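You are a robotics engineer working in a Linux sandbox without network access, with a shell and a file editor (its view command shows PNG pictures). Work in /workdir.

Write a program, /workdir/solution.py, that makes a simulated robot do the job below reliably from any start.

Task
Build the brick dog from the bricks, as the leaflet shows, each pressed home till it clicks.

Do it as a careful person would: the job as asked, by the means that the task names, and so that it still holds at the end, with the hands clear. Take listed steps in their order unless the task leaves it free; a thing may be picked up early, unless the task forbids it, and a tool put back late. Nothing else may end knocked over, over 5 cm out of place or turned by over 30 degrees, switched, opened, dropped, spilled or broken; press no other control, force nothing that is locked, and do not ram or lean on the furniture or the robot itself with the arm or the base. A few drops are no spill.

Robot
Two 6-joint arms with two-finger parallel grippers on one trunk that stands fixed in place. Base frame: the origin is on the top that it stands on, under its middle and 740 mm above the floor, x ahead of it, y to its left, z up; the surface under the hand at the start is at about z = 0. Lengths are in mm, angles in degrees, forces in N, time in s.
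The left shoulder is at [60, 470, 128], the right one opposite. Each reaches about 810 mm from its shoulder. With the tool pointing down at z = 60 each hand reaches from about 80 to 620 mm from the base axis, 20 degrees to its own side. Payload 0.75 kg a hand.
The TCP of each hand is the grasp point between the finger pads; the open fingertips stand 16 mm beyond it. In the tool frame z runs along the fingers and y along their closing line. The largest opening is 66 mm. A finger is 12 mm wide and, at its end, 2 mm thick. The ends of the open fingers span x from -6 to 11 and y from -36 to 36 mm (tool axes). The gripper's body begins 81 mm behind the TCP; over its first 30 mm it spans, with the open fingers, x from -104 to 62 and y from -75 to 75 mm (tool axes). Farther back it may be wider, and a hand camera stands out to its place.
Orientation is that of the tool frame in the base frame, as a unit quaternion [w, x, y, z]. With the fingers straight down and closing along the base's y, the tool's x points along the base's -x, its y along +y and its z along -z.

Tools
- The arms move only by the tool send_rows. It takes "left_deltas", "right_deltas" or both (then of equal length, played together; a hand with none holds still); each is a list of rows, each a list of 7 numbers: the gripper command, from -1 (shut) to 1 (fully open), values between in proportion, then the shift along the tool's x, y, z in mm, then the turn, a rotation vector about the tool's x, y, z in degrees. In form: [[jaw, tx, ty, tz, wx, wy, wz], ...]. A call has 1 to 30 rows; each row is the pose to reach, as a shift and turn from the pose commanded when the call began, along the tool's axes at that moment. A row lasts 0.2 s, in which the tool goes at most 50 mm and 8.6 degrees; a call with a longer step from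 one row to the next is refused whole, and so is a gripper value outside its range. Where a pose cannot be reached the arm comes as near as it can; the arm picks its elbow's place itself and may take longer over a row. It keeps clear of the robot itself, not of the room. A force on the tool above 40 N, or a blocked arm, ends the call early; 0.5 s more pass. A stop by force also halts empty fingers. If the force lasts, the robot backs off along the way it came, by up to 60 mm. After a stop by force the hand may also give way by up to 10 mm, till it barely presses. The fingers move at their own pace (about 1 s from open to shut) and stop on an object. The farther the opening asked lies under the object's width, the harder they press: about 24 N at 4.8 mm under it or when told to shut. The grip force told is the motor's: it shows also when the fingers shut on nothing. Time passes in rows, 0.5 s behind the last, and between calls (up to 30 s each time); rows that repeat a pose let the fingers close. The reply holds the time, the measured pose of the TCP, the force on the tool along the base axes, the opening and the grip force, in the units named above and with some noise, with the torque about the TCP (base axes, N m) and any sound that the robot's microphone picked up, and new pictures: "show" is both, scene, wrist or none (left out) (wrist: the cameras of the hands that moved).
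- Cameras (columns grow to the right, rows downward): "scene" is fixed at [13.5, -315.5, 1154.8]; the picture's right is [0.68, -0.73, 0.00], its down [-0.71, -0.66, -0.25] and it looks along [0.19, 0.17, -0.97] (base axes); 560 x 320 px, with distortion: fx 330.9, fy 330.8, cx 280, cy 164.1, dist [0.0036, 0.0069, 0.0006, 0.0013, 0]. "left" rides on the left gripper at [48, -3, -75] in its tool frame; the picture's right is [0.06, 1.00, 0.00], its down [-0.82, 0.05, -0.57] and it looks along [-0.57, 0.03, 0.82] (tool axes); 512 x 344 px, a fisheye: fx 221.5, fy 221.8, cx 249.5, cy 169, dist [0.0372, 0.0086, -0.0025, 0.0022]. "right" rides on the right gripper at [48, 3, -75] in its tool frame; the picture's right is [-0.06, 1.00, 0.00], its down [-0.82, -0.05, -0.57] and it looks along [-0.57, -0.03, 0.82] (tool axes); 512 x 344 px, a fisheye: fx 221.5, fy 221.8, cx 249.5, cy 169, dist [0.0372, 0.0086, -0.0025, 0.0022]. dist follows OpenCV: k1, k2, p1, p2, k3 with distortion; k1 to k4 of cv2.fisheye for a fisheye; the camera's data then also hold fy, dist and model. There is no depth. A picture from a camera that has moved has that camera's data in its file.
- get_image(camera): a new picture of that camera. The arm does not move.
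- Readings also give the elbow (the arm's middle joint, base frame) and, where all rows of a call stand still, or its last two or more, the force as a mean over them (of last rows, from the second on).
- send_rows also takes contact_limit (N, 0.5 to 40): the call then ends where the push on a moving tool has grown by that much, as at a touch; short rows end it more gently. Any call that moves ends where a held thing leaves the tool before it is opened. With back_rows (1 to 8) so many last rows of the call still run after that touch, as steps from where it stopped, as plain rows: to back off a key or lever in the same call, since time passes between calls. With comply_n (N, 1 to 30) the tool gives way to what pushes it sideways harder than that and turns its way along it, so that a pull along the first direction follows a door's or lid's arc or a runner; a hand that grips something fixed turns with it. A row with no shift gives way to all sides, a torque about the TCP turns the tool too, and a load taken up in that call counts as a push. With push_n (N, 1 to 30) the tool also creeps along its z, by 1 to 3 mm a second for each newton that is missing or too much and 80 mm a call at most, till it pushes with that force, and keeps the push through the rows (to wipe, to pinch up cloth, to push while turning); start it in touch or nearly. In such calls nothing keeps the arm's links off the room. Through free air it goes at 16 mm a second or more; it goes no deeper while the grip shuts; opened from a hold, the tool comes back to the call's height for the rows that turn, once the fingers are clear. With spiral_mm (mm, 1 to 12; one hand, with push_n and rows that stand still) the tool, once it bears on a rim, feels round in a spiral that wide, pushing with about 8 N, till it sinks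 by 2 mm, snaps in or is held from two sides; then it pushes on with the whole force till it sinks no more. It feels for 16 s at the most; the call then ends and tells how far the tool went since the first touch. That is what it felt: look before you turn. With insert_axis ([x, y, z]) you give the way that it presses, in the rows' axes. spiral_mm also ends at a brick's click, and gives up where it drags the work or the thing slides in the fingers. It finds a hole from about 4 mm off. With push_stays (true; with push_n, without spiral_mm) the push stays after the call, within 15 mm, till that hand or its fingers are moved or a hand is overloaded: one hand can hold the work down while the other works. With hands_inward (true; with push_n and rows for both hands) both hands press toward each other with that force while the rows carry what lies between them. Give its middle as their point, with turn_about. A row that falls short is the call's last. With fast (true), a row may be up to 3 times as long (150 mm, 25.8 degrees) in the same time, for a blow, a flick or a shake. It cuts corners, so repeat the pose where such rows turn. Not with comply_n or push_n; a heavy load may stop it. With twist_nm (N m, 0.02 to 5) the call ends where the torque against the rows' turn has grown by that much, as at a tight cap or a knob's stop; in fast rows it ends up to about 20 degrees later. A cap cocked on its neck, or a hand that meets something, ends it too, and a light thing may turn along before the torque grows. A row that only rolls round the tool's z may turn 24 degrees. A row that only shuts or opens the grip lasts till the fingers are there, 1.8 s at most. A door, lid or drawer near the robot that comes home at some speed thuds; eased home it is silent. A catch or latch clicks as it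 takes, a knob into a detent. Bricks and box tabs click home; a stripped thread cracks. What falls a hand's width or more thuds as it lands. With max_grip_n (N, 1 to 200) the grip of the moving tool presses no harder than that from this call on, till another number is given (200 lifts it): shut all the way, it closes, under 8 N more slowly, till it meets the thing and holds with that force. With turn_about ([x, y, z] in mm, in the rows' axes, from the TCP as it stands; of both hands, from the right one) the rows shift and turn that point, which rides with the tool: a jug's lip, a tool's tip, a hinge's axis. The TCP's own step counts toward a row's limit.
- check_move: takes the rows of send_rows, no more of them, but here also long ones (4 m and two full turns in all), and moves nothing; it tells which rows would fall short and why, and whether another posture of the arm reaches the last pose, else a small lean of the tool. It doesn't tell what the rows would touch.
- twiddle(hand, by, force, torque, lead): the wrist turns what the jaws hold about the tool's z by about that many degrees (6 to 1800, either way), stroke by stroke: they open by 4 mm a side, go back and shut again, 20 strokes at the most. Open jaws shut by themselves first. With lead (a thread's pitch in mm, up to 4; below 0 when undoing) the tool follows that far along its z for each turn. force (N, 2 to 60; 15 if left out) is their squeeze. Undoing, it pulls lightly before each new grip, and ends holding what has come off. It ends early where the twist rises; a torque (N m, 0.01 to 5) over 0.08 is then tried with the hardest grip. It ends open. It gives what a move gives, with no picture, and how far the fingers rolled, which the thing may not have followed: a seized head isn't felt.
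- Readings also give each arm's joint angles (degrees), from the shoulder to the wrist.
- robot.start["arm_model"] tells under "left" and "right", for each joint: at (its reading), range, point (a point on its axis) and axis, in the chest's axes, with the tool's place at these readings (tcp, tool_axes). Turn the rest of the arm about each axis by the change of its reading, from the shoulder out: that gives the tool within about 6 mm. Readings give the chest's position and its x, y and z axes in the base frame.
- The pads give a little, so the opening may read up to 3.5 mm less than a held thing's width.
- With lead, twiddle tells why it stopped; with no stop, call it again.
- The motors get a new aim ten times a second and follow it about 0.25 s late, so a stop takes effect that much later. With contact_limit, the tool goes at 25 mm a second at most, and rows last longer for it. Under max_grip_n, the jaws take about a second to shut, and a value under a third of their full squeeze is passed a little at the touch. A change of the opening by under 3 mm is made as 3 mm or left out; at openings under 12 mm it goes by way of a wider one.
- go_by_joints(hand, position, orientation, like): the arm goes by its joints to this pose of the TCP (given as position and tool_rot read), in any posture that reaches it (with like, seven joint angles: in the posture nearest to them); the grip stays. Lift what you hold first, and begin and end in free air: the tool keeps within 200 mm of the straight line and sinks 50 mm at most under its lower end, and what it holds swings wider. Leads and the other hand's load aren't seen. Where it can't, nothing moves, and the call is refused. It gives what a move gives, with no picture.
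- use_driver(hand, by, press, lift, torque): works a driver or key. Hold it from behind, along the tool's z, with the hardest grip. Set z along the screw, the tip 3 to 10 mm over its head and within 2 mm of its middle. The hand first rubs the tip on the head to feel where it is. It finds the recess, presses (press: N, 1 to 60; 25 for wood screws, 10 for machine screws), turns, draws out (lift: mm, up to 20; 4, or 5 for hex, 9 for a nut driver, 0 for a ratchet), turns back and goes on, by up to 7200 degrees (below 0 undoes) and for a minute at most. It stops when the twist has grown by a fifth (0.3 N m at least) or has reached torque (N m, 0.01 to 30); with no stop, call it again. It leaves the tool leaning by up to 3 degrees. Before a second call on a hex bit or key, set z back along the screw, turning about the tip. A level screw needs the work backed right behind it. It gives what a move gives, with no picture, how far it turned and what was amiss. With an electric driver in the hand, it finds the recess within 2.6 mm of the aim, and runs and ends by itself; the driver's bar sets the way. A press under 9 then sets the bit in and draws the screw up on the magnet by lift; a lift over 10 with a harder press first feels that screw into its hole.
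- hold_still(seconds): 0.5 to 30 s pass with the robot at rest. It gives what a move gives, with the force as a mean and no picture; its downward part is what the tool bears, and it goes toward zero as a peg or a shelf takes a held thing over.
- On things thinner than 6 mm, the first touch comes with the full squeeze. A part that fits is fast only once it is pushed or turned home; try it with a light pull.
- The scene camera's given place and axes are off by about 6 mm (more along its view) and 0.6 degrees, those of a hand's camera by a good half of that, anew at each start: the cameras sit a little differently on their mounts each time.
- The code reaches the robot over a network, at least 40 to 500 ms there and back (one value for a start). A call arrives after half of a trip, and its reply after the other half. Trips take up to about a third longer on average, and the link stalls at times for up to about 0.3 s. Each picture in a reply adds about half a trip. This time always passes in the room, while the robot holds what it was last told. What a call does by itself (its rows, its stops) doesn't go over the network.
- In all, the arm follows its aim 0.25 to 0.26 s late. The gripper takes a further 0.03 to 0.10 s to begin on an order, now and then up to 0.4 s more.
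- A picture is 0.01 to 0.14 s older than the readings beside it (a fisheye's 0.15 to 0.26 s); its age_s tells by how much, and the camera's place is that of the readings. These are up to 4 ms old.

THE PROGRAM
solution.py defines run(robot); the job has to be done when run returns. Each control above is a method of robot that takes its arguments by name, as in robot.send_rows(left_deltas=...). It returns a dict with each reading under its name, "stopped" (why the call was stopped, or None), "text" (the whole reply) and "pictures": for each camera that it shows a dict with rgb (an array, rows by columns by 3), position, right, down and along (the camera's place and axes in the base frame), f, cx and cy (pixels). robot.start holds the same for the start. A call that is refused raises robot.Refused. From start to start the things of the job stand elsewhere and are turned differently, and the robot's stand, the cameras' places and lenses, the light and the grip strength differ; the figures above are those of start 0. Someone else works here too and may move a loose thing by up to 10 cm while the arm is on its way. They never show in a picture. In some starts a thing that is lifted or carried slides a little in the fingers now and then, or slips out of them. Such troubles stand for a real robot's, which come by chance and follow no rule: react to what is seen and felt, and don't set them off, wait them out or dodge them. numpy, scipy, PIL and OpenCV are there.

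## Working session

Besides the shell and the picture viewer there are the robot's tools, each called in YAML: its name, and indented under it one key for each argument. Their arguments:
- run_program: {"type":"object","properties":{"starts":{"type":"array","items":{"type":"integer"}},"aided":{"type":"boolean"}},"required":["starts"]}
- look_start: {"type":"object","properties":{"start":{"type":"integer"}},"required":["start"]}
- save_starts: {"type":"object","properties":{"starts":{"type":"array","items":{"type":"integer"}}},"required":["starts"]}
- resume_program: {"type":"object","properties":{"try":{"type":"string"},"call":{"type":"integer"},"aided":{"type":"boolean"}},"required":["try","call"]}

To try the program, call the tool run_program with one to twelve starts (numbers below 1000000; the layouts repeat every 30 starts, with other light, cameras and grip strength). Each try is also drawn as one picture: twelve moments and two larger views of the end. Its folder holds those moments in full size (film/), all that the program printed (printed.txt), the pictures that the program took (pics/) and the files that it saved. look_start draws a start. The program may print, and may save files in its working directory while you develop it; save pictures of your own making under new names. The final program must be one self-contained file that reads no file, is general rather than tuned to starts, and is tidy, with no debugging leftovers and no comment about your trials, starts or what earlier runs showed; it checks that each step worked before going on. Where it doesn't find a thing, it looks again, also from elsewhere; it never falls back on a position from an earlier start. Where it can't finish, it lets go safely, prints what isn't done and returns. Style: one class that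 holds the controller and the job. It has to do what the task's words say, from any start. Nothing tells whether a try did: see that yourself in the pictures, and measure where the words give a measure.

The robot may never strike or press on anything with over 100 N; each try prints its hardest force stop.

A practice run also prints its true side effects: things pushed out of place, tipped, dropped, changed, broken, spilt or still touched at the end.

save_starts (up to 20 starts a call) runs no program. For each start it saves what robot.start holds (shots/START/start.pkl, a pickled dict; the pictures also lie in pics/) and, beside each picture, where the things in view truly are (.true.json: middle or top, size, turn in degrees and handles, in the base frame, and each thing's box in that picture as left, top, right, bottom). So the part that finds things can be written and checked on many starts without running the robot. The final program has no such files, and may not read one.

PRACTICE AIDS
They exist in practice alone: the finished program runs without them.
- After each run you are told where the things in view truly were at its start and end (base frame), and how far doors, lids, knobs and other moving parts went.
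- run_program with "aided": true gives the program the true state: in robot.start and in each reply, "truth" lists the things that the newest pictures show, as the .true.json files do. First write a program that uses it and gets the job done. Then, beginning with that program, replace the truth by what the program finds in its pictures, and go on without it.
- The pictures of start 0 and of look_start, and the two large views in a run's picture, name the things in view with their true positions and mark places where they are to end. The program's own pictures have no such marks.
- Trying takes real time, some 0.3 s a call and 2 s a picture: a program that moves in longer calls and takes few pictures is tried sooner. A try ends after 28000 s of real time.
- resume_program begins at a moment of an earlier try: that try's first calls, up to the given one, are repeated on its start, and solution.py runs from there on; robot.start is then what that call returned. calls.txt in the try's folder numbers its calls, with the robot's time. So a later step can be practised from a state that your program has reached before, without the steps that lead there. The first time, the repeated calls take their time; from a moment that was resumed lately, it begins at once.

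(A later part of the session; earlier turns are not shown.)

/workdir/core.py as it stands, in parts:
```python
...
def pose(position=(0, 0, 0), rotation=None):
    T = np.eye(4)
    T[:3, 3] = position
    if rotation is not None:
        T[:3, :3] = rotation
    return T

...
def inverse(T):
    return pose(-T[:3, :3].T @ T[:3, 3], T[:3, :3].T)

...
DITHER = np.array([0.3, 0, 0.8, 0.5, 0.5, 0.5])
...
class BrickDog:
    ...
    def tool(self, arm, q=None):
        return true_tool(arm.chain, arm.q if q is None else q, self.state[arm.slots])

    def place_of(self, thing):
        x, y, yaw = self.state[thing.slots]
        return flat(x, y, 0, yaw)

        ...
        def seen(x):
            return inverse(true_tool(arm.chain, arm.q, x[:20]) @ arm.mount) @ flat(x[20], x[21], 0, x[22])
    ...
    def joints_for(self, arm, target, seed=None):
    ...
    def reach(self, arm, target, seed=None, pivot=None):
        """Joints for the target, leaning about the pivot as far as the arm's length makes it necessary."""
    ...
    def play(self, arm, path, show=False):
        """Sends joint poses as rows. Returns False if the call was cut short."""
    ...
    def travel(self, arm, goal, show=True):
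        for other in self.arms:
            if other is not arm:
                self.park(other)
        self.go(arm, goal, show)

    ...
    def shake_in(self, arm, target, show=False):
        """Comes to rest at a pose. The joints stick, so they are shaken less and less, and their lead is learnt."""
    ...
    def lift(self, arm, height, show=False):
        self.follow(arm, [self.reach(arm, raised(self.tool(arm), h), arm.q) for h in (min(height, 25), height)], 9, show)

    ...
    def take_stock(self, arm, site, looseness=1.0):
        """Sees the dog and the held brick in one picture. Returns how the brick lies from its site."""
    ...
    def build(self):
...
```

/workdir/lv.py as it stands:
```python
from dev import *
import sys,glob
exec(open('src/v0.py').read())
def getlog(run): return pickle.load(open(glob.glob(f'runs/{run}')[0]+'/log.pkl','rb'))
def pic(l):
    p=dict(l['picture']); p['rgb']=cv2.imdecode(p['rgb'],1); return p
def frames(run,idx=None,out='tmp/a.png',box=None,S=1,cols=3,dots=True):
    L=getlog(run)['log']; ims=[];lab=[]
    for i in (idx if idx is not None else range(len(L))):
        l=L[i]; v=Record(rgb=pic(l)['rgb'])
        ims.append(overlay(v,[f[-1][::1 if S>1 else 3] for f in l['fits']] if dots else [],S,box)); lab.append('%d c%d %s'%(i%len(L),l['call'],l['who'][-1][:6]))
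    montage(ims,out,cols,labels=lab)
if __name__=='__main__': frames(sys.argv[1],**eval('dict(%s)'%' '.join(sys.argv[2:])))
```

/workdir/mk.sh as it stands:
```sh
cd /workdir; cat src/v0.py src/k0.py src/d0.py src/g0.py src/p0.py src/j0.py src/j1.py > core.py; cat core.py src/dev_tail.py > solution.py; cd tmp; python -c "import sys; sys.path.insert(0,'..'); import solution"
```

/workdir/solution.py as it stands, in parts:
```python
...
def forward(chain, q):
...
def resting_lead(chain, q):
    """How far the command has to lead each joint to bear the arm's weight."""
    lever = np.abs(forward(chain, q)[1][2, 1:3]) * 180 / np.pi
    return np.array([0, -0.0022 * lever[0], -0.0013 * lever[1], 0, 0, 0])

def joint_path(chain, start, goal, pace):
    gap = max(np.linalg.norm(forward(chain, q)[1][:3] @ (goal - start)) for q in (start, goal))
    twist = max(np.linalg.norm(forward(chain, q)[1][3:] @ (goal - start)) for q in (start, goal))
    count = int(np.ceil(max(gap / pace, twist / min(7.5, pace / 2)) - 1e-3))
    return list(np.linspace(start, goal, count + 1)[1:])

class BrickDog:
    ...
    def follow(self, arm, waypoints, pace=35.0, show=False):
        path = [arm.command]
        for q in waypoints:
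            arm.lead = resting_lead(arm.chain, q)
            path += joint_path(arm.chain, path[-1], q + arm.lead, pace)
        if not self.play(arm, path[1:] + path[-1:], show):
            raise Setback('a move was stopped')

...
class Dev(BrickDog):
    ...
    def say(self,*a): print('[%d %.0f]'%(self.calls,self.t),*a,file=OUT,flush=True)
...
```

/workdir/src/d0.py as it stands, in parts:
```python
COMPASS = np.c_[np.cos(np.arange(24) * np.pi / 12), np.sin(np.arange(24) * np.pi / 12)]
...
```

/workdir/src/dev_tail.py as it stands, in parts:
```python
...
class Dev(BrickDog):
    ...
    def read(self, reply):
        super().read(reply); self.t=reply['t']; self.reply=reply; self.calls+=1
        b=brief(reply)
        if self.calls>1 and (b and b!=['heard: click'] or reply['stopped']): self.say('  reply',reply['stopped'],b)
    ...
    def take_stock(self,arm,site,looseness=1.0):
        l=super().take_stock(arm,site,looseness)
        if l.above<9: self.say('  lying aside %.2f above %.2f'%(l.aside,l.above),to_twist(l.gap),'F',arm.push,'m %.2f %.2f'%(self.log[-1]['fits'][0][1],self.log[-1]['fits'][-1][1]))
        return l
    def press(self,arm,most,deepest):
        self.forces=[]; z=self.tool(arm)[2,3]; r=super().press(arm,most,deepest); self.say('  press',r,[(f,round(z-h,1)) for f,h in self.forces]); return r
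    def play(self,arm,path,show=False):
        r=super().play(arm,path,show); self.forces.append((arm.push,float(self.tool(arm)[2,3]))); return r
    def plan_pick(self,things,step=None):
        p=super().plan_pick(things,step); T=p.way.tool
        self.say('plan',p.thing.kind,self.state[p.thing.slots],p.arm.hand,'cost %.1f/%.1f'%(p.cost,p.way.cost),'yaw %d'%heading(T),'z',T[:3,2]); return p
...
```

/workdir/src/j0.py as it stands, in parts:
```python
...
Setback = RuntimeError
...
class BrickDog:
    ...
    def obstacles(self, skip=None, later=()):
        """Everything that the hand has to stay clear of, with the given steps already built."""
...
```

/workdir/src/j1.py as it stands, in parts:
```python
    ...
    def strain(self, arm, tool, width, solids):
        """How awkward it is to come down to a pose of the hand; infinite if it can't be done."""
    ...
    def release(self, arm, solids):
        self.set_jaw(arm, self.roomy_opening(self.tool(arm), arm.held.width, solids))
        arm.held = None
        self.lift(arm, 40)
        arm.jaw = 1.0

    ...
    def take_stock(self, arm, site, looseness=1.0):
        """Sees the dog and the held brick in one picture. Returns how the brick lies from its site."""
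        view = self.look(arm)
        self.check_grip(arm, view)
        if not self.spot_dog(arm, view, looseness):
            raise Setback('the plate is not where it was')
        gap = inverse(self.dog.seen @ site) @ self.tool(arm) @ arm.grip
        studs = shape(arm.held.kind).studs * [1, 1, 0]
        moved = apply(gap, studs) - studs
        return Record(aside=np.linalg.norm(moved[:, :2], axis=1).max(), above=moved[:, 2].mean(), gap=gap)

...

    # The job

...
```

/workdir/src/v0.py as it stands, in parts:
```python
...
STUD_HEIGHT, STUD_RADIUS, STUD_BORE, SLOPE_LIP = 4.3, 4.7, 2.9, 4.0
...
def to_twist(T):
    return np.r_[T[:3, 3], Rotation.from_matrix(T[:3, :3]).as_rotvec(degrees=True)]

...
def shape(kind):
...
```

run_program:
  starts: [0]

```text
start 0: the program ran to its end; ended at 276 s after 133 calls; force stops 0; side effects: beagle is still touched; picture: runs/018_start0/film.png
truly, at the start (base frame, mm): green base plate middle [302.0, -206.0, 5.0], turned 89.0 degrees; white two-by-four brick middle [417.0, -166.0, 12.0], turned 79.0 degrees; white two-by-four brick middle [180.0, -271.0, 12.0], turned 28.0 degrees; red round brick middle [248.0, -575.0, 12.0], turned -33.0 degrees; orange two-by-two brick middle [161.0, -353.0, 12.0], turned -154.0 degrees; orange two-by-two brick middle [300.0, -417.0, 12.0], turned 51.0 degrees; white two-by-eight brick middle [100.0, -116.0, 12.0], turned 19.0 degrees; orange two-by-two brick middle [314.0, -637.0, 12.0], turned -177.0 degrees; black two-by-three brick middle [162.0, 131.0, 12.0], turned 53.0 degrees; orange two-by-three brick middle [327.0, -61.0, 12.0], turned 41.0 degrees; orange two-by-two sloped brick middle [240.0, 117.0, 12.0], turned 65.0 degrees; blue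 two-by-three building plate middle [389.0, -401.0, 5.0], turned -170.0 degrees; white one-by-two brick middle [303.0, 122.0, 12.0], turned -92.0 degrees; white two-by-four brick middle [423.0, -288.0, 12.0], turned -121.0 degrees; orange two-by-four brick middle [282.0, 270.0, 12.0], turned 83.0 degrees; black round plate middle [178.0, -500.0, 5.0], turned 95.0 degrees
truly, at the end (base frame, mm): green base plate middle [294.0, -213.0, 56.0], turned 87.0 degrees; white two-by-four brick middle [417.0, -166.0, 12.0], turned 79.0 degrees; white two-by-four brick middle [292.0, -277.0, 72.0], turned -3.0 degrees; red round brick middle [248.0, -575.0, 12.0], turned -33.0 degrees; orange two-by-two brick middle [161.0, -353.0, 12.0], turned -154.0 degrees; orange two-by-two brick middle [300.0, -417.0, 12.0], turned 51.0 degrees; white two-by-eight brick middle [100.0, -116.0, 12.0], turned 19.0 degrees; orange two-by-two brick middle [314.0, -637.0, 12.0], turned -177.0 degrees; black two-by-three brick middle [162.0, 131.0, 12.0], turned 53.0 degrees; orange two-by-three brick middle [327.0, -61.0, 12.0], turned 41.0 degrees; orange two-by-two sloped brick middle [240.0, 117.0, 12.0], turned 65.0 degrees; blue two-by-three building plate middle [389.0, -401.0, 5.0], turned -170.0 degrees; white one-by-two brick middle [303.0, 122.0, 12.0], turned -92.0 degrees; white two-by-four brick middle [423.0, -288.0, 12.0], turned -121.0 degrees; orange two-by-four brick middle [282.0, 270.0, 12.0], turned 83.0 degrees; black round plate middle [178.0, -500.0, 5.0], turned 95.0 degrees
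parts 0 clicks 0 t 275.9 cpu 22
```

```bash
cd /workdir && cut -c1-220 runs/018_start0/dev.txt | head -50
```

```text
[26 57] plan white 2x4 [ 174.03 -272.41   27.4 ] right cost 0.0/0.0 yaw 180 z [ 0.  0. -1.]
[39 91]   lying aside 1.94 above 4.34 [ 1.06  1.56  4.34  0.13  0.07 -0.12] F 5.1 m 0.67 0.69
[42 99]   lying aside 1.55 above 4.20 [ 1.12  1.02  4.2   0.05 -0.3  -0.08] F 6.3 m 0.67 0.70
[45 108]   lying aside 1.35 above 4.45 [ 1.06  0.7   4.45  0.04 -0.05 -0.24] F 2.1 m 0.66 0.70
[50 112]   press False [(8.9, np.float64(0.4)), (12.8, np.float64(0.5)), (16.0, np.float64(0.5)), (18.8, np.float64(0.7)), (3.2, np.float64(0.5))]
[51 112]   lying aside 1.19 above 3.95 [ 0.99  0.48  3.95  0.12 -0.13 -0.27] F 3.2 m 0.68 0.70
[54 121]   lying aside 3.34 above 4.31 [ 2.2   2.46  4.31  0.06 -0.11 -0.08] F 5.2 m 0.67 0.70
[57 129]   lying aside 1.39 above 4.19 [-0.66  1.1   4.19 -0.02 -0.31 -0.24] F 6.5 m 0.67 0.69
[62 134]   press False [(8.7, np.float64(0.1)), (12.7, np.float64(0.1)), (16.6, np.float64(0.2)), (19.1, np.float64(0.2)), (0.3, np.float64(0.0))]
[63 134]   lying aside 1.39 above 4.12 [-0.61  1.13  4.12 -0.08 -0.34 -0.23] F 0.3 m 0.67 0.68
[66 142]   lying aside 1.94 above 4.03 [ 1.84  0.47  4.03  0.05 -0.13 -0.17] F 4.5 m 0.66 0.70
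[69 151]   lying aside 1.65 above 4.05 [ 1.59  0.42  4.05 -0.05 -0.11  0.  ] F 8.0 m 0.67 0.70
[70 152] SETBACK the white 2x4 does not find its studs
[76 168]   lying aside 2.61 above 4.32 [ 1.65  1.97  4.32  0.22 -0.28  0.12] F 6.5 m 0.67 0.70
[79 176]   lying aside 0.98 above 4.22 [ 0.75  0.59  4.22 -0.15 -0.02  0.07] F 6.5 m 0.69 0.70
[85 182]   press False [(9.5, np.float64(0.1)), (13.0, np.float64(0.2)), (15.8, np.float64(0.3)), (16.9, np.float64(0.3)), (22.0, np.float64(0.3)), (3.3, np.float64(0.1))]
[86 182]   lying aside 1.02 above 4.15 [ 0.77  0.65  4.15  0.01 -0.42 -0.01] F 3.3 m 0.67 0.69
[89 191]   lying aside 1.83 above 4.26 [ 0.99  1.42  4.26  0.36 -0.2   0.24] F 9.0 m 0.67 0.70
[92 199]   lying aside 1.62 above 4.28 [ 1.37  0.82  4.28  0.07 -0.18 -0.05] F 3.2 m 0.68 0.70
[95 208]   lying aside 1.27 above 4.19 [ 0.51  1.15  4.19  0.09 -0.21  0.03] F 2.5 m 0.69 0.69
[99 212]   press False [(7.2, np.float64(-0.0)), (13.4, np.float64(0.2)), (18.9, np.float64(0.2)), (0.0, np.float64(0.0))]
[100 212]   lying aside 0.78 above 4.11 [ 0.04  0.77  4.11  0.13 -0.29  0.01] F 0.0 m 0.68 0.69
[103 220]   lying aside 1.94 above 4.00 [ 1.93  0.14  4.    0.14 -0.07  0.01] F 5.7 m 0.68 0.71
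[106 229]   lying aside 2.78 above 4.32 [ 2.3   1.55  4.32  0.01 -0.18  0.01] F 2.9 m 0.68 0.71
[107 230] SETBACK the white 2x4 does not find its studs
[113 246]   lying aside 0.96 above 3.97 [ 0.89  0.24  3.97 -0.17  0.06  0.15] F 0.2 m 0.68 0.70
[118 250]   press False [(3.8, np.float64(0.7)), (9.2, np.float64(1.1)), (14.6, np.float64(1.4)), (19.4, np.float64(1.5)), (4.3, np.float64(1.3))]
[119 250]   lying aside 0.35 above 2.81 [ 0.3  -0.12  2.81 -0.19  0.08 -0.12] F 4.3 m 0.69 0.70
[121 255] SETBACK the plate is not where it was
[123 258] SETBACK the plate is not where it was
[124 260] SETBACK the plate is not where it was
[125 261] SETBACK the plate is not where it was
[126 263] SETBACK the plate is not where it was
[127 264] SETBACK the plate is not where it was
[128 266] SETBACK the plate is not where it was
[129 268] SETBACK the plate is not where it was
[130 269] SETBACK the plate is not where it was
[131 271] SETBACK the plate is not where it was
[132 273] SETBACK the plate is not where it was
[133 274] SETBACK the plate is not where it was
[134 276] SETBACK the plate is not where it was
[134 276] Traceback (most recent call last):
  File "solution.py", line 1410, in run
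    try: J.build()
         ~~~~~~~^^
  File "solution.py", line 1337, in build
    raise Setback('the %s is not on' % step.kind)
RuntimeError: the white 2x4 is not on
```

```bash
cd /workdir
cat > src/r6.py <<'EOF'
class X(Dev):
    def attach(self, arm, step, site0):
        rng=np.random.default_rng(0); rows=[]
        site=site0
        def over(height, shift): return self.dog.seen @ pose((*shift, height)) @ site @ inverse(arm.grip)
        def st():
            l=BrickDog.take_stock(self,arm,site); return l,(site@l.gap)[:3,3]-site[:3,3], (self.tool(arm)@arm.grip)[:3,3]
        for height in (55, 30):
            self.dog.seen = self.place_of(self.dog)
            self.travel(arm, self.reach(arm, over(height, (0,0)))); self.take_stock(arm, site, 0.1)
        extra=np.zeros(6)
        for trial in range(18):
            a=rng.uniform(0,6.3); aim=1.8*np.array([np.cos(a),np.sin(a)])
            self.shake_in(arm, over(11, aim), show=True); l,p,w=st()
            lead = arm.lead * [1, 0, 1, 1, 1, 1] - [0, 0.15, 0, 0, 0, 0]+extra
            goals = [self.joints_for(arm, over(z, aim), arm.q) for z in np.r_[np.linspace(11, 3, 12), 3, 3, 3, 3]]
            self.play(arm, [goal + lead + (-1) ** k * (1 - k / 15) * DITHER for k, goal in enumerate(goals)], show=True)
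            g=self.joints_for(arm,over((inverse(self.dog.seen@site)@self.tool(arm)@arm.grip)[2,3],aim),arm.q); err=g-arm.q
            l,p1,w1=st(); extra+=0.5*err*[1,0,1,1,1,1]
            self.say('hover',p[:2]-aim,'land',p1-np.r_[aim,0],'err',err,'dq',goals[-1]-goals[0],'F',arm.push)
            mode=trial%3
            for rep in range(2):
                if l.aside<0.5 or self.clicks: break
                if mode<2:
                    c=arm.command.copy(); d=self.joints_for(arm,pose(-self.dog.seen[:3,:2]@p1[:2]*1.2)@self.tool(arm),arm.q)-arm.q
                    n=12; self.play(arm,[c+d*min(1,(k+1)/6)+(-1)**k*DITHER*(1,1.6)[mode]*min(1,2*(1-k/n)) for k in range(n+1)],show=True)
                else:
                    c=arm.command.copy(); path=[]
                    for k in range(20):
                        r=3.0*(1-k/19); b=k*np.pi/2.5; s=np.r_[-p1[:2]*1.0+r*np.array([np.cos(b),np.sin(b)])]
                        path.append(c+self.joints_for(arm,pose(self.dog.seen[:3,:2]@s)@self.tool(arm),arm.q)-arm.q)
                    self.play(arm,path,show=True)
                l,p2,w2=st(); self.say('    rub',mode,'from',p1,'to',p2,'hand moved',self.dog.seen[:3,:3].T@(w2-w1),'F',arm.push); p1,w1=p2,w2
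            if self.clicks: break
            self.lift(arm, 12)
        raise KeyError
def run(robot):
    J=X(robot)
    try: J.build()
    except KeyError: pass
    except Exception: J.say(traceback.format_exc())
EOF
sh mk.sh; cat src/r6.py >> solution.py
```

```text
(no output)
```

run_program:
  starts: [0]

```text
start 0: the program ran to its end; ended at 368 s after 123 calls; force stops 0; side effects: beagle is still touched; picture: runs/019_start0/film.png
truly, at the start (base frame, mm): green base plate middle [302.0, -206.0, 5.0], turned 89.0 degrees; white two-by-four brick middle [417.0, -166.0, 12.0], turned 79.0 degrees; white two-by-four brick middle [180.0, -271.0, 12.0], turned 28.0 degrees; red round brick middle [248.0, -575.0, 12.0], turned -33.0 degrees; orange two-by-two brick middle [161.0, -353.0, 12.0], turned -154.0 degrees; orange two-by-two brick middle [300.0, -417.0, 12.0], turned 51.0 degrees; white two-by-eight brick middle [100.0, -116.0, 12.0], turned 19.0 degrees; orange two-by-two brick middle [314.0, -637.0, 12.0], turned -177.0 degrees; black two-by-three brick middle [162.0, 131.0, 12.0], turned 53.0 degrees; orange two-by-three brick middle [327.0, -61.0, 12.0], turned 41.0 degrees; orange two-by-two sloped brick middle [240.0, 117.0, 12.0], turned 65.0 degrees; blue two-by-three building plate middle [389.0, -401.0, 5.0], turned -170.0 degrees; white one-by-two brick middle [303.0, 122.0, 12.0], turned -92.0 degrees; white two-by-four brick middle [423.0, -288.0, 12.0], turned -121.0 degrees; orange two-by-four brick middle [282.0, 270.0, 12.0], turned 83.0 degrees; black round plate middle [178.0, -500.0, 5.0], turned 95.0 degrees
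truly, at the end (base frame, mm): green base plate middle [276.0, -233.0, 5.0], turned 85.0 degrees; white two-by-four brick middle [417.0, -166.0, 12.0], turned 79.0 degrees; white two-by-four brick middle [270.0, -299.0, 30.0], turned -5.0 degrees; red round brick middle [248.0, -575.0, 12.0], turned -33.0 degrees; orange two-by-two brick middle [161.0, -353.0, 12.0], turned -154.0 degrees; orange two-by-two brick middle [300.0, -417.0, 12.0], turned 51.0 degrees; white two-by-eight brick middle [100.0, -116.0, 12.0], turned 19.0 degrees; orange two-by-two brick middle [314.0, -637.0, 12.0], turned -177.0 degrees; black two-by-three brick middle [162.0, 131.0, 12.0], turned 53.0 degrees; orange two-by-three brick middle [327.0, -61.0, 12.0], turned 41.0 degrees; orange two-by-two sloped brick middle [240.0, 117.0, 12.0], turned 65.0 degrees; blue two-by-three building plate middle [389.0, -401.0, 5.0], turned -170.0 degrees; white one-by-two brick middle [303.0, 122.0, 12.0], turned -92.0 degrees; white two-by-four brick middle [423.0, -288.0, 12.0], turned -121.0 degrees; orange two-by-four brick middle [282.0, 270.0, 12.0], turned 83.0 degrees; orange two-by-two brick middle [543.0, 267.0, 12.0], turned 76.0 degrees
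```

```bash
cd /workdir && cut -c1-220 runs/019_start0/dev.txt | head -70
```

```text
[26 57] plan white 2x4 [ 173.79 -272.59   27.42] right cost 0.0/0.0 yaw 180 z [ 0.  0. -1.]
[34 77]   grip 0.65 371 [-0.22 -0.07 -1.56  0.17 -0.01  0.01]
[38 89] hover [ 0.69 -0.4 ] land [-0.03 -1.04  4.25] err [ 0.19 -0.03  0.04 -0.11  0.16  0.39] dq [ 0.    1.05  0.58  0.01 -1.62 -0.02] F 2.6
[39 92]     rub 0 from [-1.19 -2.41  4.25] to [-0.76 -2.07  4.16] hand moved [ 0.95  1.09 -0.03] F 2.0
[40 96]     rub 0 from [-0.76 -2.07  4.16] to [-0.07 -1.5   4.09] hand moved [ 1.34  1.19 -0.16] F 8.5
[43 104] hover [ 0.76 -0.84] land [ 0.5  -0.09  4.21] err [-0.1  -0.    0.    0.06 -0.08 -0.12] dq [-0.    1.06  0.58  0.01 -1.64 -0.02] F 7.9
[44 108]     rub 1 from [0.27 1.7  4.21] to [0.41 0.96 4.  ] hand moved [ 1.49 -3.05 -0.36] F 9.4
[45 112]     rub 1 from [0.41 0.96 4.  ] to [-1.92 -0.55  4.13] hand moved [-2.55 -1.78  0.3 ] F 4.6
[48 120] hover [-0.65 -0.6 ] land [ 1.56 -1.23  4.32] err [-0.1  -0.11  0.16  0.05  0.22  0.07] dq [ 0.    1.05  0.58  0.02 -1.63 -0.02] F 4.1
[49 125]     rub 2 from [ 3.31 -0.77  4.32] to [ 3.04 -0.56  4.34] hand moved [-1.36  0.86 -0.  ] F 3.4
[50 130]     rub 2 from [ 3.04 -0.56  4.34] to [ 2.66 -0.38  4.3 ] hand moved [-2.68  1.26  0.01] F 3.8
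[53 138] hover [-1.11  0.11] land [ 0.84 -0.21  4.27] err [-0.14 -0.07  0.1   0.04  0.16 -0.33] dq [ 0.    1.06  0.58  0.02 -1.64 -0.03] F 8.9
[54 142]     rub 0 from [ 2.63 -0.02  4.27] to [ 1.41 -1.03  4.19] hand moved [-1.98 -0.67  0.17] F 5.9
[55 145]     rub 0 from [ 1.41 -1.03  4.19] to [ 1.03 -0.93  4.28] hand moved [-1.31  0.69 -0.1 ] F 5.4
[58 154] hover [ 0.07 -1.84] land [-0.86  1.39  3.44] err [-0.09 -0.1   0.14  0.17 -0.27 -0.31] dq [ 0.    1.07  0.59  0.03 -1.65 -0.04] F 4.6
[61 162] hover [ 1.86 -2.57] land [-0.69  0.11  4.27] err [ 0.08 -0.07  0.09  0.01 -0.1  -0.15] dq [ 0.    1.08  0.59  0.02 -1.66 -0.03] F 7.2
[62 167]     rub 2 from [ 0.86 -0.81  4.27] to [ 1.   -0.77  4.2 ] hand moved [ 0.08  0.23 -0.03] F 7.7
[63 172]     rub 2 from [ 1.   -0.77  4.2 ] to [ 0.88 -0.71  4.15] hand moved [-0.59  0.83 -0.02] F 5.2
[66 180] hover [ 0.72 -0.79] land [-0.01  0.37  4.2 ] err [-0.03  0.1  -0.12  0.05  0.1   0.03] dq [ 0.    1.09  0.6   0.03 -1.68 -0.05] F 7.0
[67 184]     rub 0 from [-1.41 -0.76  4.2 ] to [-1.26 -0.79  4.13] hand moved [ 1.12 -0.15 -0.22] F 6.5
[68 187]     rub 0 from [-1.26 -0.79  4.13] to [-1.02 -0.79  4.04] hand moved [0.83 0.03 0.02] F 8.5
[71 196] hover [ 0.82 -1.21] land [ 0.7  -0.99  4.4 ] err [ 0.   -0.09  0.12 -0.03  0.15  0.1 ] dq [ 0.    1.09  0.59  0.03 -1.68 -0.05] F 7.2
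[72 199]     rub 1 from [ 0.49 -2.78  4.4 ] to [ 0.22 -2.75  4.07] hand moved [-1.89  4.38 -0.27] F 7.4
[73 202]     rub 1 from [ 0.22 -2.75  4.07] to [ 0.02 -2.63  4.06] hand moved [-0.32  1.96 -0.06] F 9.7
[76 211] hover [-0.33  0.6 ] land [-0.33 -0.31  4.1 ] err [ 0.1   0.05 -0.06 -0.03  0.08 -0.23] dq [ 0.    1.12  0.6   0.03 -1.72 -0.05] F 10.0
[77 216]     rub 2 from [-2.05 -0.81  4.1 ] to [-1.92 -0.83  4.05] hand moved [ 0.36  0.02 -0.13] F 9.1
[78 220]     rub 2 from [-1.92 -0.83  4.05] to [-1.59 -0.78  4.06] hand moved [ 1.89  1.12 -0.09] F 9.6
[81 229] hover [ 0.31 -0.27] land [-0.2   0.34  4.4 ] err [ 0.09 -0.09  0.11 -0.21 -0.27  0.34] dq [ 0.    1.11  0.6   0.04 -1.71 -0.06] F 5.7
[82 233]     rub 0 from [ 1.47 -0.35  4.4 ] to [ 1.72 -1.18  4.23] hand moved [-0.12 -0.59 -0.12] F 3.1
[83 236]     rub 0 from [ 1.72 -1.18  4.23] to [ 1.61 -1.15  4.18] hand moved [-1.36  1.59 -0.05] F 3.4
[86 245] hover [ 1.3  -0.53] land [-0.15  0.26  4.2 ] err [-0.05  0.04 -0.05  0.07  0.01  0.11] dq [ 0.    1.12  0.61  0.04 -1.72 -0.06] F 5.6
[87 248]     rub 1 from [ 0.59 -1.38  4.2 ] to [ 0.6  -1.43  4.13] hand moved [-0.26  0.45 -0.05] F 11.6
[88 251]     rub 1 from [ 0.6  -1.43  4.13] to [ 0.57 -1.34  4.12] hand moved [-1.02  2.02  0.05] F 7.5
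[91 260] hover [0.49 0.9 ] land [-0.07 -0.34  4.19] err [ 0.09 -0.09  0.12 -0.13 -0.01  0.06] dq [ 0.    1.13  0.61  0.05 -1.74 -0.07] F 7.1
[92 265]     rub 2 from [ 1.73 -0.31  4.19] to [ 1.5  -0.19  4.17] hand moved [-0.45  0.22 -0.02] F 3.6
[93 269]     rub 2 from [ 1.5  -0.19  4.17] to [ 1.29 -0.09  4.16] hand moved [-2.17  1.26  0.14] F 5.0
[96 278] hover [-0.41 -0.56] land [-0.55  0.8   4.24] err [-0.04  0.07 -0.09 -0.06 -0.06 -0.08] dq [ 0.    1.14  0.61  0.05 -1.75 -0.08] F 10.2
[97 281]     rub 0 from [ 0.59 -0.59  4.24] to [ 0.64 -0.63  4.24] hand moved [ 0.07 -0.32 -0.01] F 6.6
[98 285]     rub 0 from [ 0.64 -0.63  4.24] to [ 0.63 -0.62  4.14] hand moved [-0.26  0.46 -0.06] F 8.5
[101 293] hover [ 0.25 -0.71] land [-0.94  0.64  4.26] err [-0.08 -0.03  0.04  0.12 -0.18 -0.19] dq [ 0.    1.15  0.62  0.05 -1.76 -0.08] F 6.5
[102 297]     rub 1 from [0.82 1.02 4.26] to [0.87 0.84 4.17] hand moved [-0.45 -0.87  0.1 ] F 6.5
[103 300]     rub 1 from [0.87 0.84 4.17] to [-0.13 -0.23  3.16] hand moved [-0.71 -1.98 -1.13] F 7.0
[105 304]   dog moved [ 272.72 -226.27  444.37] [ 272.26 -230.05   84.88]
[106 308] hover [2.24 1.8 ] land [0.57 0.43 4.86] err [-0.02  0.1  -0.11  0.13  0.12  0.09] dq [ 0.    1.13  0.63  0.06 -1.75 -0.08] F 4.3
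[107 313]     rub 2 from [ 0.36 -1.36  4.86] to [1.22 0.89 4.39] hand moved [ 0.97  2.19 -0.2 ] F 3.8
[108 318]     rub 2 from [1.22 0.89 4.39] to [1.45 1.1  4.36] hand moved [-1.74 -1.25 -0.16] F 3.0
[111 326] hover [ 0.21 -0.88] land [0.26 0.2  4.33] err [-0.06  0.05 -0.05 -0.02  0.07 -0.08] dq [ 0.    1.16  0.62  0.06 -1.77 -0.08] F 8.1
[112 330]     rub 0 from [1.07 1.81 4.33] to [0.9  1.84 4.27] hand moved [ 0.28 -1.24  0.24] F 6.3
[113 333]     rub 0 from [0.9  1.84 4.27] to [0.92 1.71 4.29] hand moved [-0.65 -0.7  -0.15] F 7.3
[116 342] hover [ 1.42 -1.25] land [-0.36  0.2   4.16] err [-0.08  0.08 -0.09  0.16  0.09 -0.15] dq [ 0.    1.15  0.61  0.05 -1.76 -0.08] F 11.2
[117 345]     rub 1 from [ 0.84 -1.14  4.16] to [ 0.78 -1.11  4.18] hand moved [-0.46  0.38  0.08] F 4.7
[118 349]     rub 1 from [ 0.78 -1.11  4.18] to [ 0.69 -1.05  4.2 ] hand moved [-0.9   1.12 -0.05] F 4.2
[121 357] hover [ 1.15 -2.02] land [-0.18  0.16  4.23] err [ 0.15 -0.03  0.03 -0.21 -0.09  0.14] dq [ 0.    1.17  0.63  0.06 -1.79 -0.08] F 5.2
[122 362]     rub 2 from [-1.92 -0.32  4.23] to [-1.76 -0.17  4.1 ] hand moved [ 0.91  1.14 -0.08] F 5.4
[123 367]     rub 2 from [-1.76 -0.17  4.1 ] to [-1.5  -0.13  4.01] hand moved [ 1.54 -0.84 -0.03] F 5.2
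```

```bash
cd /workdir
cat > src/r6.py <<'EOF'
class X(Dev):
    def attach(self, arm, step, site0):
        rng=np.random.default_rng(0); rows=[]
        site=site0
        def over(height, shift): return self.dog.seen @ pose((*shift, height)) @ site @ inverse(arm.grip)
        def st():
            l=BrickDog.take_stock(self,arm,site); return l,(site@l.gap)[:3,3]-site[:3,3]
        def lands(goal):
            q=arm.q.copy()
            J=forward(arm.chain,q)[1]; q[1]+=(J[2]@(goal-q))/J[2,1]
            return self.dog.seen[:3,:3].T@(J[:3]@(q-goal))
        for height in (55, 30):
            self.dog.seen = self.place_of(self.dog)
            self.travel(arm, self.reach(arm, over(height, (0,0)))); self.take_stock(arm, site, 0.1)
        for trial in range(12):
            a=rng.uniform(0,6.3); aim=2.2*np.array([np.cos(a),np.sin(a)])
            self.follow(arm,[self.joints_for(arm,over(14,aim),arm.q)],6,True); st()
            goal=self.joints_for(arm, over(4.2, aim), arm.q); J=forward(arm.chain,goal)[1]
            hover=goal.copy(); hover[1]+=3.5/J[2,1]
            lead=resting_lead(arm.chain,goal); lead[1]=-0.3; E=[];Z=[]
            for k in range(8):
                n=(10,7)[trial%2]
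                path=joint_path(arm.chain,arm.command,hover+lead,4)[:-1]+[hover+lead+(-1)**i*(1-i/n)*DITHER for i in range(n+1)]
                self.play(arm,path); e=lands(goal); E.append(np.hypot(*e[:2])); z=4.2+J[2]@(arm.q-goal); Z.append(z)
                if E[-1]<0.4 and z<9.5: break
                lead+=(hover-arm.q)*np.array([1,0,1,1,1,1])/(k+1.5)
                lead[1]+=0.6*(7.7-z)/J[2,1]
            l,p=st(); f0=arm.push
            c=arm.command.copy(); d=np.zeros(6); d[1]=(4.2-z)/J[2,1]+0.25
            self.play(arm,[c+d*(i+1)/5 for i in range(5)],show=True); e2=lands(goal); l,p1=st()
            self.say('E',np.array(E),'Z',np.array(Z).round(1),'pred',e[:2],'after',e2[:2],'seen',p1-np.r_[aim,0],'F',f0,arm.push,'lead',lead)
            self.lift(arm, 14)
        raise KeyError
def run(robot):
    J=X(robot)
    try: J.build()
    except KeyError: pass
    except Exception: J.say(traceback.format_exc())
EOF
sh mk.sh; cat src/r6.py >> solution.py
```

```text
(no output)
```

run_program:
  starts: [0,1]

```text
start 0: the program ran to its end; ended at 262 s after 130 calls; force stops 0; side effects: beagle is still touched; picture: runs/020_start0/film.png
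truly, at the start (base frame, mm): green base plate middle [302.0, -206.0, 5.0], turned 89.0 degrees; white two-by-four brick middle [417.0, -166.0, 12.0], turned 79.0 degrees; white two-by-four brick middle [180.0, -271.0, 12.0], turned 28.0 degrees; red round brick middle [248.0, -575.0, 12.0], turned -33.0 degrees; orange two-by-two brick middle [161.0, -353.0, 12.0], turned -154.0 degrees; orange two-by-two brick middle [300.0, -417.0, 12.0], turned 51.0 degrees; white two-by-eight brick middle [100.0, -116.0, 12.0], turned 19.0 degrees; orange two-by-two brick middle [314.0, -637.0, 12.0], turned -177.0 degrees; black two-by-three brick middle [162.0, 131.0, 12.0], turned 53.0 degrees; orange two-by-three brick middle [327.0, -61.0, 12.0], turned 41.0 degrees; orange two-by-two sloped brick middle [240.0, 117.0, 12.0], turned 65.0 degrees; blue two-by-three building plate middle [389.0, -401.0, 5.0], turned -170.0 degrees; white one-by-two brick middle [303.0, 122.0, 12.0], turned -92.0 degrees; white two-by-four brick middle [423.0, -288.0, 12.0], turned -121.0 degrees; orange two-by-four brick middle [282.0, 270.0, 12.0], turned 83.0 degrees; black round plate middle [178.0, -500.0, 5.0], turned 95.0 degrees
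truly, at the end (base frame, mm): green base plate middle [301.0, -208.0, 5.0], turned 89.0 degrees; white two-by-four brick middle [417.0, -166.0, 12.0], turned 79.0 degrees; white two-by-four brick middle [298.0, -270.0, 33.0], turned -1.0 degrees; red round brick middle [248.0, -575.0, 12.0], turned -33.0 degrees; orange two-by-two brick middle [161.0, -353.0, 12.0], turned -154.0 degrees; orange two-by-two brick middle [300.0, -417.0, 12.0], turned 51.0 degrees; white two-by-eight brick middle [100.0, -116.0, 12.0], turned 19.0 degrees; orange two-by-two brick middle [314.0, -637.0, 12.0], turned -177.0 degrees; black two-by-three brick middle [162.0, 131.0, 12.0], turned 53.0 degrees; orange two-by-three brick middle [327.0, -61.0, 12.0], turned 41.0 degrees; orange two-by-two sloped brick middle [240.0, 117.0, 12.0], turned 65.0 degrees; blue two-by-three building plate middle [389.0, -401.0, 5.0], turned -170.0 degrees; white one-by-two brick middle [303.0, 122.0, 12.0], turned -92.0 degrees; white two-by-four brick middle [423.0, -288.0, 12.0], turned -121.0 degrees; orange two-by-four brick middle [282.0, 270.0, 12.0], turned 83.0 degrees; orange two-by-two brick middle [543.0, 267.0, 12.0], turned 76.0 degrees

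start 1: the program ran to its end; ended at 286 s after 132 calls; force stops 0; side effects: beagle is still touched; picture: runs/020_start1/film.png
truly, at the start (base frame, mm): green base plate middle [322.0, -6.0, 5.0], turned -93.0 degrees; white two-by-four brick middle [179.0, -53.0, 12.0], turned -53.0 degrees; white two-by-four brick middle [424.0, -215.0, 12.0], turned 106.0 degrees; red round brick middle [326.0, -209.0, 12.0], turned -128.0 degrees; orange two-by-two brick middle [258.0, -372.0, 12.0], turned -96.0 degrees; orange two-by-two brick middle [181.0, -171.0, 12.0], turned 37.0 degrees; white two-by-eight brick middle [492.0, 328.0, 12.0], turned -110.0 degrees; orange two-by-two brick middle [115.0, -186.0, 12.0], turned 105.0 degrees; black two-by-three brick middle [443.0, -87.0, 12.0], turned -13.0 degrees; orange two-by-three brick middle [331.0, 231.0, 12.0], turned 55.0 degrees; orange two-by-two sloped brick middle [242.0, 160.0, 12.0], turned -127.0 degrees; blue two-by-three building plate middle [99.0, -268.0, 5.0], turned 138.0 degrees; white one-by-two brick middle [364.0, 306.0, 12.0], turned 171.0 degrees; white two-by-four brick middle [230.0, -469.0, 12.0], turned 177.0 degrees; orange two-by-four brick middle [193.0, 300.0, 12.0], turned -77.0 degrees; black round plate middle [419.0, -414.0, 5.0], turned -66.0 degrees
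truly, at the end (base frame, mm): green base plate middle [323.0, -8.0, 5.0], turned -93.0 degrees; white two-by-four brick middle [325.0, 56.0, 30.0], turned -2.0 degrees; white two-by-four brick middle [424.0, -215.0, 12.0], turned 106.0 degrees; red round brick middle [326.0, -209.0, 12.0], turned -128.0 degrees; orange two-by-two brick middle [258.0, -372.0, 12.0], turned -96.0 degrees; orange two-by-two brick middle [181.0, -171.0, 12.0], turned 37.0 degrees; white two-by-eight brick middle [492.0, 328.0, 12.0], turned -110.0 degrees; orange two-by-two brick middle [115.0, -186.0, 12.0], turned 105.0 degrees; black two-by-three brick middle [443.0, -87.0, 12.0], turned -13.0 degrees; orange two-by-three brick middle [331.0, 231.0, 12.0], turned 55.0 degrees; orange two-by-two sloped brick middle [242.0, 160.0, 12.0], turned -127.0 degrees; blue two-by-three building plate middle [99.0, -268.0, 5.0], turned 138.0 degrees; white one-by-two brick middle [364.0, 306.0, 12.0], turned 171.0 degrees; white two-by-four brick middle [230.0, -469.0, 12.0], turned 177.0 degrees; orange two-by-four brick middle [193.0, 300.0, 12.0], turned -77.0 degrees; black round plate middle [419.0, -414.0, 5.0], turned -66.0 degrees
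```

```bash
cd /workdir && cut -c1-250 runs/020_start*/dev.txt | head -70
```

```text
[26 56] plan white 2x4 [ 173.47 -272.44   27.38] right cost 0.0/0.0 yaw 180 z [ 0.  0. -1.]
[34 76]   grip 0.66 371 [-0.08  0.02 -1.41 -0.05 -0.24  0.23]
[42 93] E [0.4 0.6 0.3] Z [7.3 7.5 7. ] pred [-0.27 -0.14] after [-0.67  0.5 ] seen [-0.28  0.11  4.64] F 1.0 0.6 lead [-0.01 -0.36 -0.32 -0.02 -0.11  0.03]
[52 111] E [0.82 1.12 0.96 1.13 0.82 0.38] Z [7.2 6.8 6.9 6.5 6.7 7.6] pred [-0.37 -0.09] after [ 0.27 -0.7 ] seen [ 1.41 -1.5   7.56] F -2.2 2.2 lead [-0.05 -0.79 -0.37  0.08 -0.04 -0.1 ]
[62 134] E [0.41 0.93 0.72 0.75 0.57 0.13] Z [7.1 7.1 6.7 6.8 6.9 7.3] pred [-0.12 -0.05] after [ 0.2  -0.58] seen [ 0.9  -1.3   6.54] F -1.2 1.8 lead [ 0.   -0.73 -0.27  0.03 -0.13  0.01]
[74 157] E [0.89 0.97 0.55 1.56 0.73 0.65 0.77 0.62] Z [7.6 7.1 8.2 8.6 8.  7.6 7.4 7.1] pred [-0.28 -0.55] after [-0.29 -0.07] seen [-0.2  -0.31  4.39] F 1.3 4.0 lead [ 0.03 -0.32 -0.37  0.   -0.06  0.04]
[79 164] E [0.11] Z [7.8] pred [-0.07  0.08] after [-0.31 -0.05] seen [-0.37 -0.33  4.39] F 0.1 4.2 lead [ 0.   -0.3  -0.31  0.    0.    0.  ]
[86 176] E [0.46 1.23 0.26] Z [7.7 6.6 7.6] pred [-0.26  0.  ] after [ 0.2  -0.17] seen [ 0.79 -0.92  5.37] F -1.0 2.1 lead [ 0.04 -0.42 -0.35 -0.   -0.05 -0.05]
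[93 190] E [1.05 0.58 0.22] Z [7.3 7.1 7.2] pred [0.19 0.12] after [-0.07  0.31] seen [ 0.42 -0.43  4.83] F -1.3 0.6 lead [ 0.03 -0.4  -0.34 -0.09 -0.09  0.15]
[98 197] E [0.32] Z [8.] pred [-0.03 -0.32] after [ 0.29 -0.3 ] seen [ 0.31 -0.49  4.36] F 1.1 4.4 lead [ 0.   -0.3  -0.31  0.    0.    0.  ]
[107 216] E [1.66 0.82 0.93 0.49 0.26] Z [6.8 6.7 6.6 6.1 7.2] pred [-0.06  0.25] after [0.44 0.17] seen [ 1.21 -0.69  6.88] F -2.9 0.0 lead [-0.   -0.81 -0.36  0.07 -0.1   0.04]
[113 226] E [0.5  0.03] Z [7.6 7.5] pred [-0.02  0.02] after [-0.4   0.26] seen [-0.27  0.11  4.3 ] F -1.0 3.5 lead [-0.02 -0.31 -0.34  0.02 -0.04 -0.09]
[123 248] E [0.68 0.7  0.61 0.5  0.87 0.09] Z [7.9 7.2 7.1 7.7 7.5 7.1] pred [-0.02  0.09] after [ 0.48 -0.29] seen [ 0.78 -0.57  4.74] F -1.4 2.3 lead [-0.04 -0.43 -0.31  0.05 -0.09 -0.08]
[130 260] E [0.69 1.15 0.08] Z [7.6 6.9 6.7] pred [-0.05  0.07] after [ 0.22 -0.51] seen [ 0.85 -0.62  5.99] F -0.1 2.0 lead [ 0.01 -0.39 -0.29 -0.04 -0.03 -0.01]
[26 60] plan white 2x4 [174.95 -52.72 -53.84] left cost 0.0/0.0 yaw 180 z [ 0.  0. -1.]
[42 103] E [0.83 0.48 0.2 ] Z [5.8 6.5 6.5] pred [ 0.17 -0.11] after [0.17 0.09] seen [0.48 0.11 4.93] F -1.7 1.2 lead [-0.01 -0.52 -0.53 -0.04  0.03 -0.15]
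[50 118] E [0.88 1.26 0.61 0.26] Z [6.7 6.4 6.1 5.1] pred [-0.26  0.02] after [-0.46  0.32] seen [-0.35  0.56  5.38] F 1.4 2.8 lead [-0.05 -0.57 -0.39 -0.01 -0.13 -0.05]
[57 133] E [0.86 0.72 0.26] Z [5.2 4.7 4.8] pred [-0.13 -0.22] after [0.15 0.41] seen [0.33 0.54 4.63] F -0.7 -0.2 lead [-0.04 -0.68 -0.37 -0.06 -0.16 -0.09]
[69 157] E [0.8  0.62 0.64 0.83 0.84 0.45 0.83 0.25] Z [6.1 5.9 5.9 5.5 5.9 6.3 6.2 6.9] pred [ 0.05 -0.25] after [0.5  0.68] seen [0.8  1.09 6.76] F -1.9 1.7 lead [-0.02 -1.16 -0.59 -0.06  0.01 -0.11]
[77 175] E [0.79 1.17 0.86 0.21] Z [4.6 4.6 4.8 4.8] pred [ 0.19 -0.1 ] after [-0.71 -0.46] seen [-1.25 -0.67  4.58] F -2.9 -2.2 lead [-0.06 -0.93 -0.39  0.03 -0.04 -0.06]
[83 185] E [0.57 0.26] Z [5.4 5.4] pred [ 0.07 -0.25] after [ 0.07 -0.04] seen [0.75 0.16 5.32] F -1.2 2.9 lead [-0.02 -0.46 -0.39  0.   -0.06 -0.1 ]
[89 197] E [1.06 0.29] Z [4.3 4.6] pred [ 0.01 -0.29] after [-0.3 -0.1] seen [-0.74 -0.81  4.31] F -0.8 -0.7 lead [-0.08 -0.54 -0.4   0.03 -0.05  0.  ]
[94 205] E [0.34] Z [6.3] pred [-0.03 -0.34] after [ 0.07 -0.23] seen [ 0.28 -0.22  4.82] F 2.3 4.1 lead [ 0.   -0.3  -0.36  0.    0.    0.  ]
[102 223] E [0.82 0.45 0.83 0.21] Z [4.4 5.  5.1 5. ] pred [ 0.13 -0.17] after [-1.18 -0.75] seen [-1.09 -0.28  5.21] F -1.3 -0.5 lead [-0.   -0.9  -0.59 -0.04  0.16 -0.14]
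[114 247] E [1.59 0.93 0.61 0.66 0.56 0.76 0.65 0.45] Z [6.4 6.  6.1 6.8 6.8 7.1 7.3 7.4] pred [ 0.31 -0.33] after [0.28 0.17] seen [0.74 0.6  7.47] F -0.9 0.0 lead [-0.03 -0.86 -0.71 -0.02  0.   -0.07]
[121 262] E [1.18 1.31 0.29] Z [4.7 4.9 5.8] pred [-0.11  0.27] after [0.78 0.21] seen [1.09 0.3  5.88] F 0.0 2.0 lead [-0.06 -0.71 -0.54 -0.04 -0.08 -0.  ]
[132 284] E [1.6  1.13 0.47 0.56 0.46 0.97 0.29] Z [5.1 5.4 5.5 6.1 6.1 7.1 7.4] pred [-0.27  0.1 ] after [0.89 0.92] seen [1.7  1.43 6.92] F -3.5 2.1 lead [-0.07 -1.04 -0.65 -0.07  0.01 -0.12]
```

```bash
cd /workdir
python - <<'EOF'
s=open('src/j1.py').read()
a=s.index('    def attach'); b=s.index('    # The job')
s=s[:a]+'''    def touch_down(self, arm, target, beside):
        """Lands on a pose: all joints but the shoulder are shaken to their last angles just above it, coming from
        beside it, until they are right; then the shoulder alone lowers the hand."""
        goal, start = (self.joints_for(arm, T, arm.q) for T in (target, beside))
        if goal is None or start is None:
            raise Setback('the site is out of reach')
        J = forward(arm.chain, goal)[1]
        rise = np.eye(6)[1] / J[2, 1]
        lead = resting_lead(arm.chain, goal) * [1, 0.45, 1, 1, 1, 1]
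        for count in range(8):
            path = [goal + 4 * rise + lead + (1 - k / 10) * ((-1) ** k * DITHER + start - goal) for k in range(11)]
            if not self.play(arm, joint_path(arm.chain, arm.command, path[0], 4)[:-1] + path):
                raise Setback('a move was stopped')
            height = J[2] @ (arm.q - goal)
            miss = arm.q - goal - height * rise
            if np.linalg.norm(J[:2] @ miss) < 0.45 + 0.04 * count:
                break
            lead -= miss * [1, 0, 1, 1, 1, 1] / (count + 1.5)
        self.play(arm, list(np.linspace(arm.command, arm.command - height * rise + [0, 0.35, 0, 0, 0, 0], 6)[1:]), show=True)

    def attach(self, arm, step, site):
        """Sets the held brick on its studs and presses it. Returns whether it is on."""
        def over(height, shift):
            return self.dog.seen @ pose((*shift, height)) @ site @ inverse(arm.grip)
        for height in (55, 30):
            self.dog.seen = before = self.place_of(self.dog)
            self.travel(arm, self.reach(arm, over(height, 3 * step.away)))
            self.take_stock(arm, site, 0.1)
            if np.abs(to_twist(inverse(before) @ self.place_of(self.dog))).max() > 12:
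                return False
        if self.strain(arm, over(0, (0, 0)), arm.held.width, self.obstacles()) == np.inf:
            return False
        if step.away.any():
            self.shake_in(arm, over(29, 4 * step.away))
        self.follow(arm, [self.reach(arm, over(15, 4 * step.away), arm.q)], 5, show=True)
        clicks, bias = self.clicks, np.zeros(2)
        for attempt in range(10):
            self.take_stock(arm, site)
            aim = 0.7 * COMPASS[7 * attempt % 24] * (attempt > 3) - 0.6 * step.away - bias
            self.touch_down(arm, over(STUD_HEIGHT, aim), over(STUD_HEIGHT, aim + 3 * step.away))
            lying = self.take_stock(arm, site)
            if lying.above < STUD_HEIGHT + 1:
                bias = np.clip(bias + 0.3 * lying.shift, -1, 1)
            if self.clicks == clicks and lying.aside < 1.2:
                self.press(arm, 30 if lying.aside < 0.6 else 16, lying.above + 2)
                lying = self.take_stock(arm, site)
            if self.clicks == clicks and lying.above < 3.6 and lying.aside < 0.8:
                self.press(arm, 32, lying.above + 2)
                lying = self.take_stock(arm, site)
            if self.clicks > clicks or (lying.above < 3.4 and lying.aside < 0.8):
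                self.release(arm, self.obstacles())
                self.dog.parts.append((shape(step.kind), step.site))
                step.clicked = self.clicks > clicks
                return True
            self.follow(arm, [self.reach(arm, over(15, 3 * step.away), arm.q)], 5, show=True)
        raise Setback('the %s does not find its studs' % step.kind)

'''+s[b:]
s=s.replace("above=moved[:, 2].mean(), gap=gap)","above=moved[:, 2].mean(), gap=gap,\n                      shift=site[:2, :2] @ moved[:, :2].mean(0))")
open('src/j1.py','w').write(s)
s=open('src/dev_tail.py').read()
s=s.replace("[(f,round(z-h,1)) for f,h in self.forces]","' '.join('%.0f/%.1f'%(f,z-h) for f,h in self.forces)")
s=s.replace("    def plan_pick","""    def touch_down(self,arm,target,beside):
        c=self.calls; super().touch_down(arm,target,beside); self.tries=self.calls-c-1
    def plan_pick""").replace("'F',arm.push,'m","'F',arm.push,'n',getattr(self,'tries',0),'m")
open('src/dev_tail.py','w').write(s)
EOF
sh mk.sh
```

```text
(no output)
```

run_program:
  starts: [0]

```text
start 0: the program ran to its end; ended at 711 s after 349 calls; force stops 0; side effects: none; picture: runs/021_start0/film.png
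truly, at the start (base frame, mm): green base plate middle [302.0, -206.0, 5.0], turned 89.0 degrees; white two-by-four brick middle [417.0, -166.0, 12.0], turned 79.0 degrees; white two-by-four brick middle [180.0, -271.0, 12.0], turned 28.0 degrees; red round brick middle [248.0, -575.0, 12.0], turned -33.0 degrees; orange two-by-two brick middle [161.0, -353.0, 12.0], turned -154.0 degrees; orange two-by-two brick middle [300.0, -417.0, 12.0], turned 51.0 degrees; white two-by-eight brick middle [100.0, -116.0, 12.0], turned 19.0 degrees; orange two-by-two brick middle [314.0, -637.0, 12.0], turned -177.0 degrees; black two-by-three brick middle [162.0, 131.0, 12.0], turned 53.0 degrees; orange two-by-three brick middle [327.0, -61.0, 12.0], turned 41.0 degrees; orange two-by-two sloped brick middle [240.0, 117.0, 12.0], turned 65.0 degrees; blue two-by-three building plate middle [389.0, -401.0, 5.0], turned -170.0 degrees; white one-by-two brick middle [303.0, 122.0, 12.0], turned -92.0 degrees; white two-by-four brick middle [423.0, -288.0, 12.0], turned -121.0 degrees; orange two-by-four brick middle [282.0, 270.0, 12.0], turned 83.0 degrees; black round plate middle [178.0, -500.0, 5.0], turned 95.0 degrees
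truly, at the end (base frame, mm): green base plate middle [295.0, -217.0, 5.0], turned 90.0 degrees; white two-by-four brick middle [294.0, -185.0, 18.0], turned 0.0 degrees; white two-by-four brick middle [295.0, -281.0, 18.0], turned 0.0 degrees; red round brick middle [295.0, -137.0, 18.0], turned 90.0 degrees; orange two-by-two brick middle [161.0, -353.0, 12.0], turned -154.0 degrees; white two-by-eight brick middle [295.0, -233.0, 57.0], turned 90.0 degrees; black two-by-three brick middle [162.0, 131.0, 12.0], turned 53.0 degrees; orange two-by-three brick middle [294.0, -193.0, 76.0], turned 90.0 degrees; orange two-by-two sloped brick middle [240.0, 117.0, 12.0], turned 65.0 degrees; blue two-by-three building plate middle [389.0, -401.0, 5.0], turned -170.0 degrees; white one-by-two brick middle [303.0, 122.0, 12.0], turned -92.0 degrees; white two-by-four brick middle [423.0, -288.0, 12.0], turned -121.0 degrees; orange two-by-four brick middle [282.0, 270.0, 12.0], turned 83.0 degrees; black round plate middle [178.0, -500.0, 5.0], turned 95.0 degrees; orange two-by-two brick middle [543.0, 267.0, 12.0], turned 76.0 degrees; black two-by-two sloped brick middle [506.0, 144.0, 12.0], turned -88.0 degrees
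parts 7 clicks 7 t 711.0 cpu 63
```

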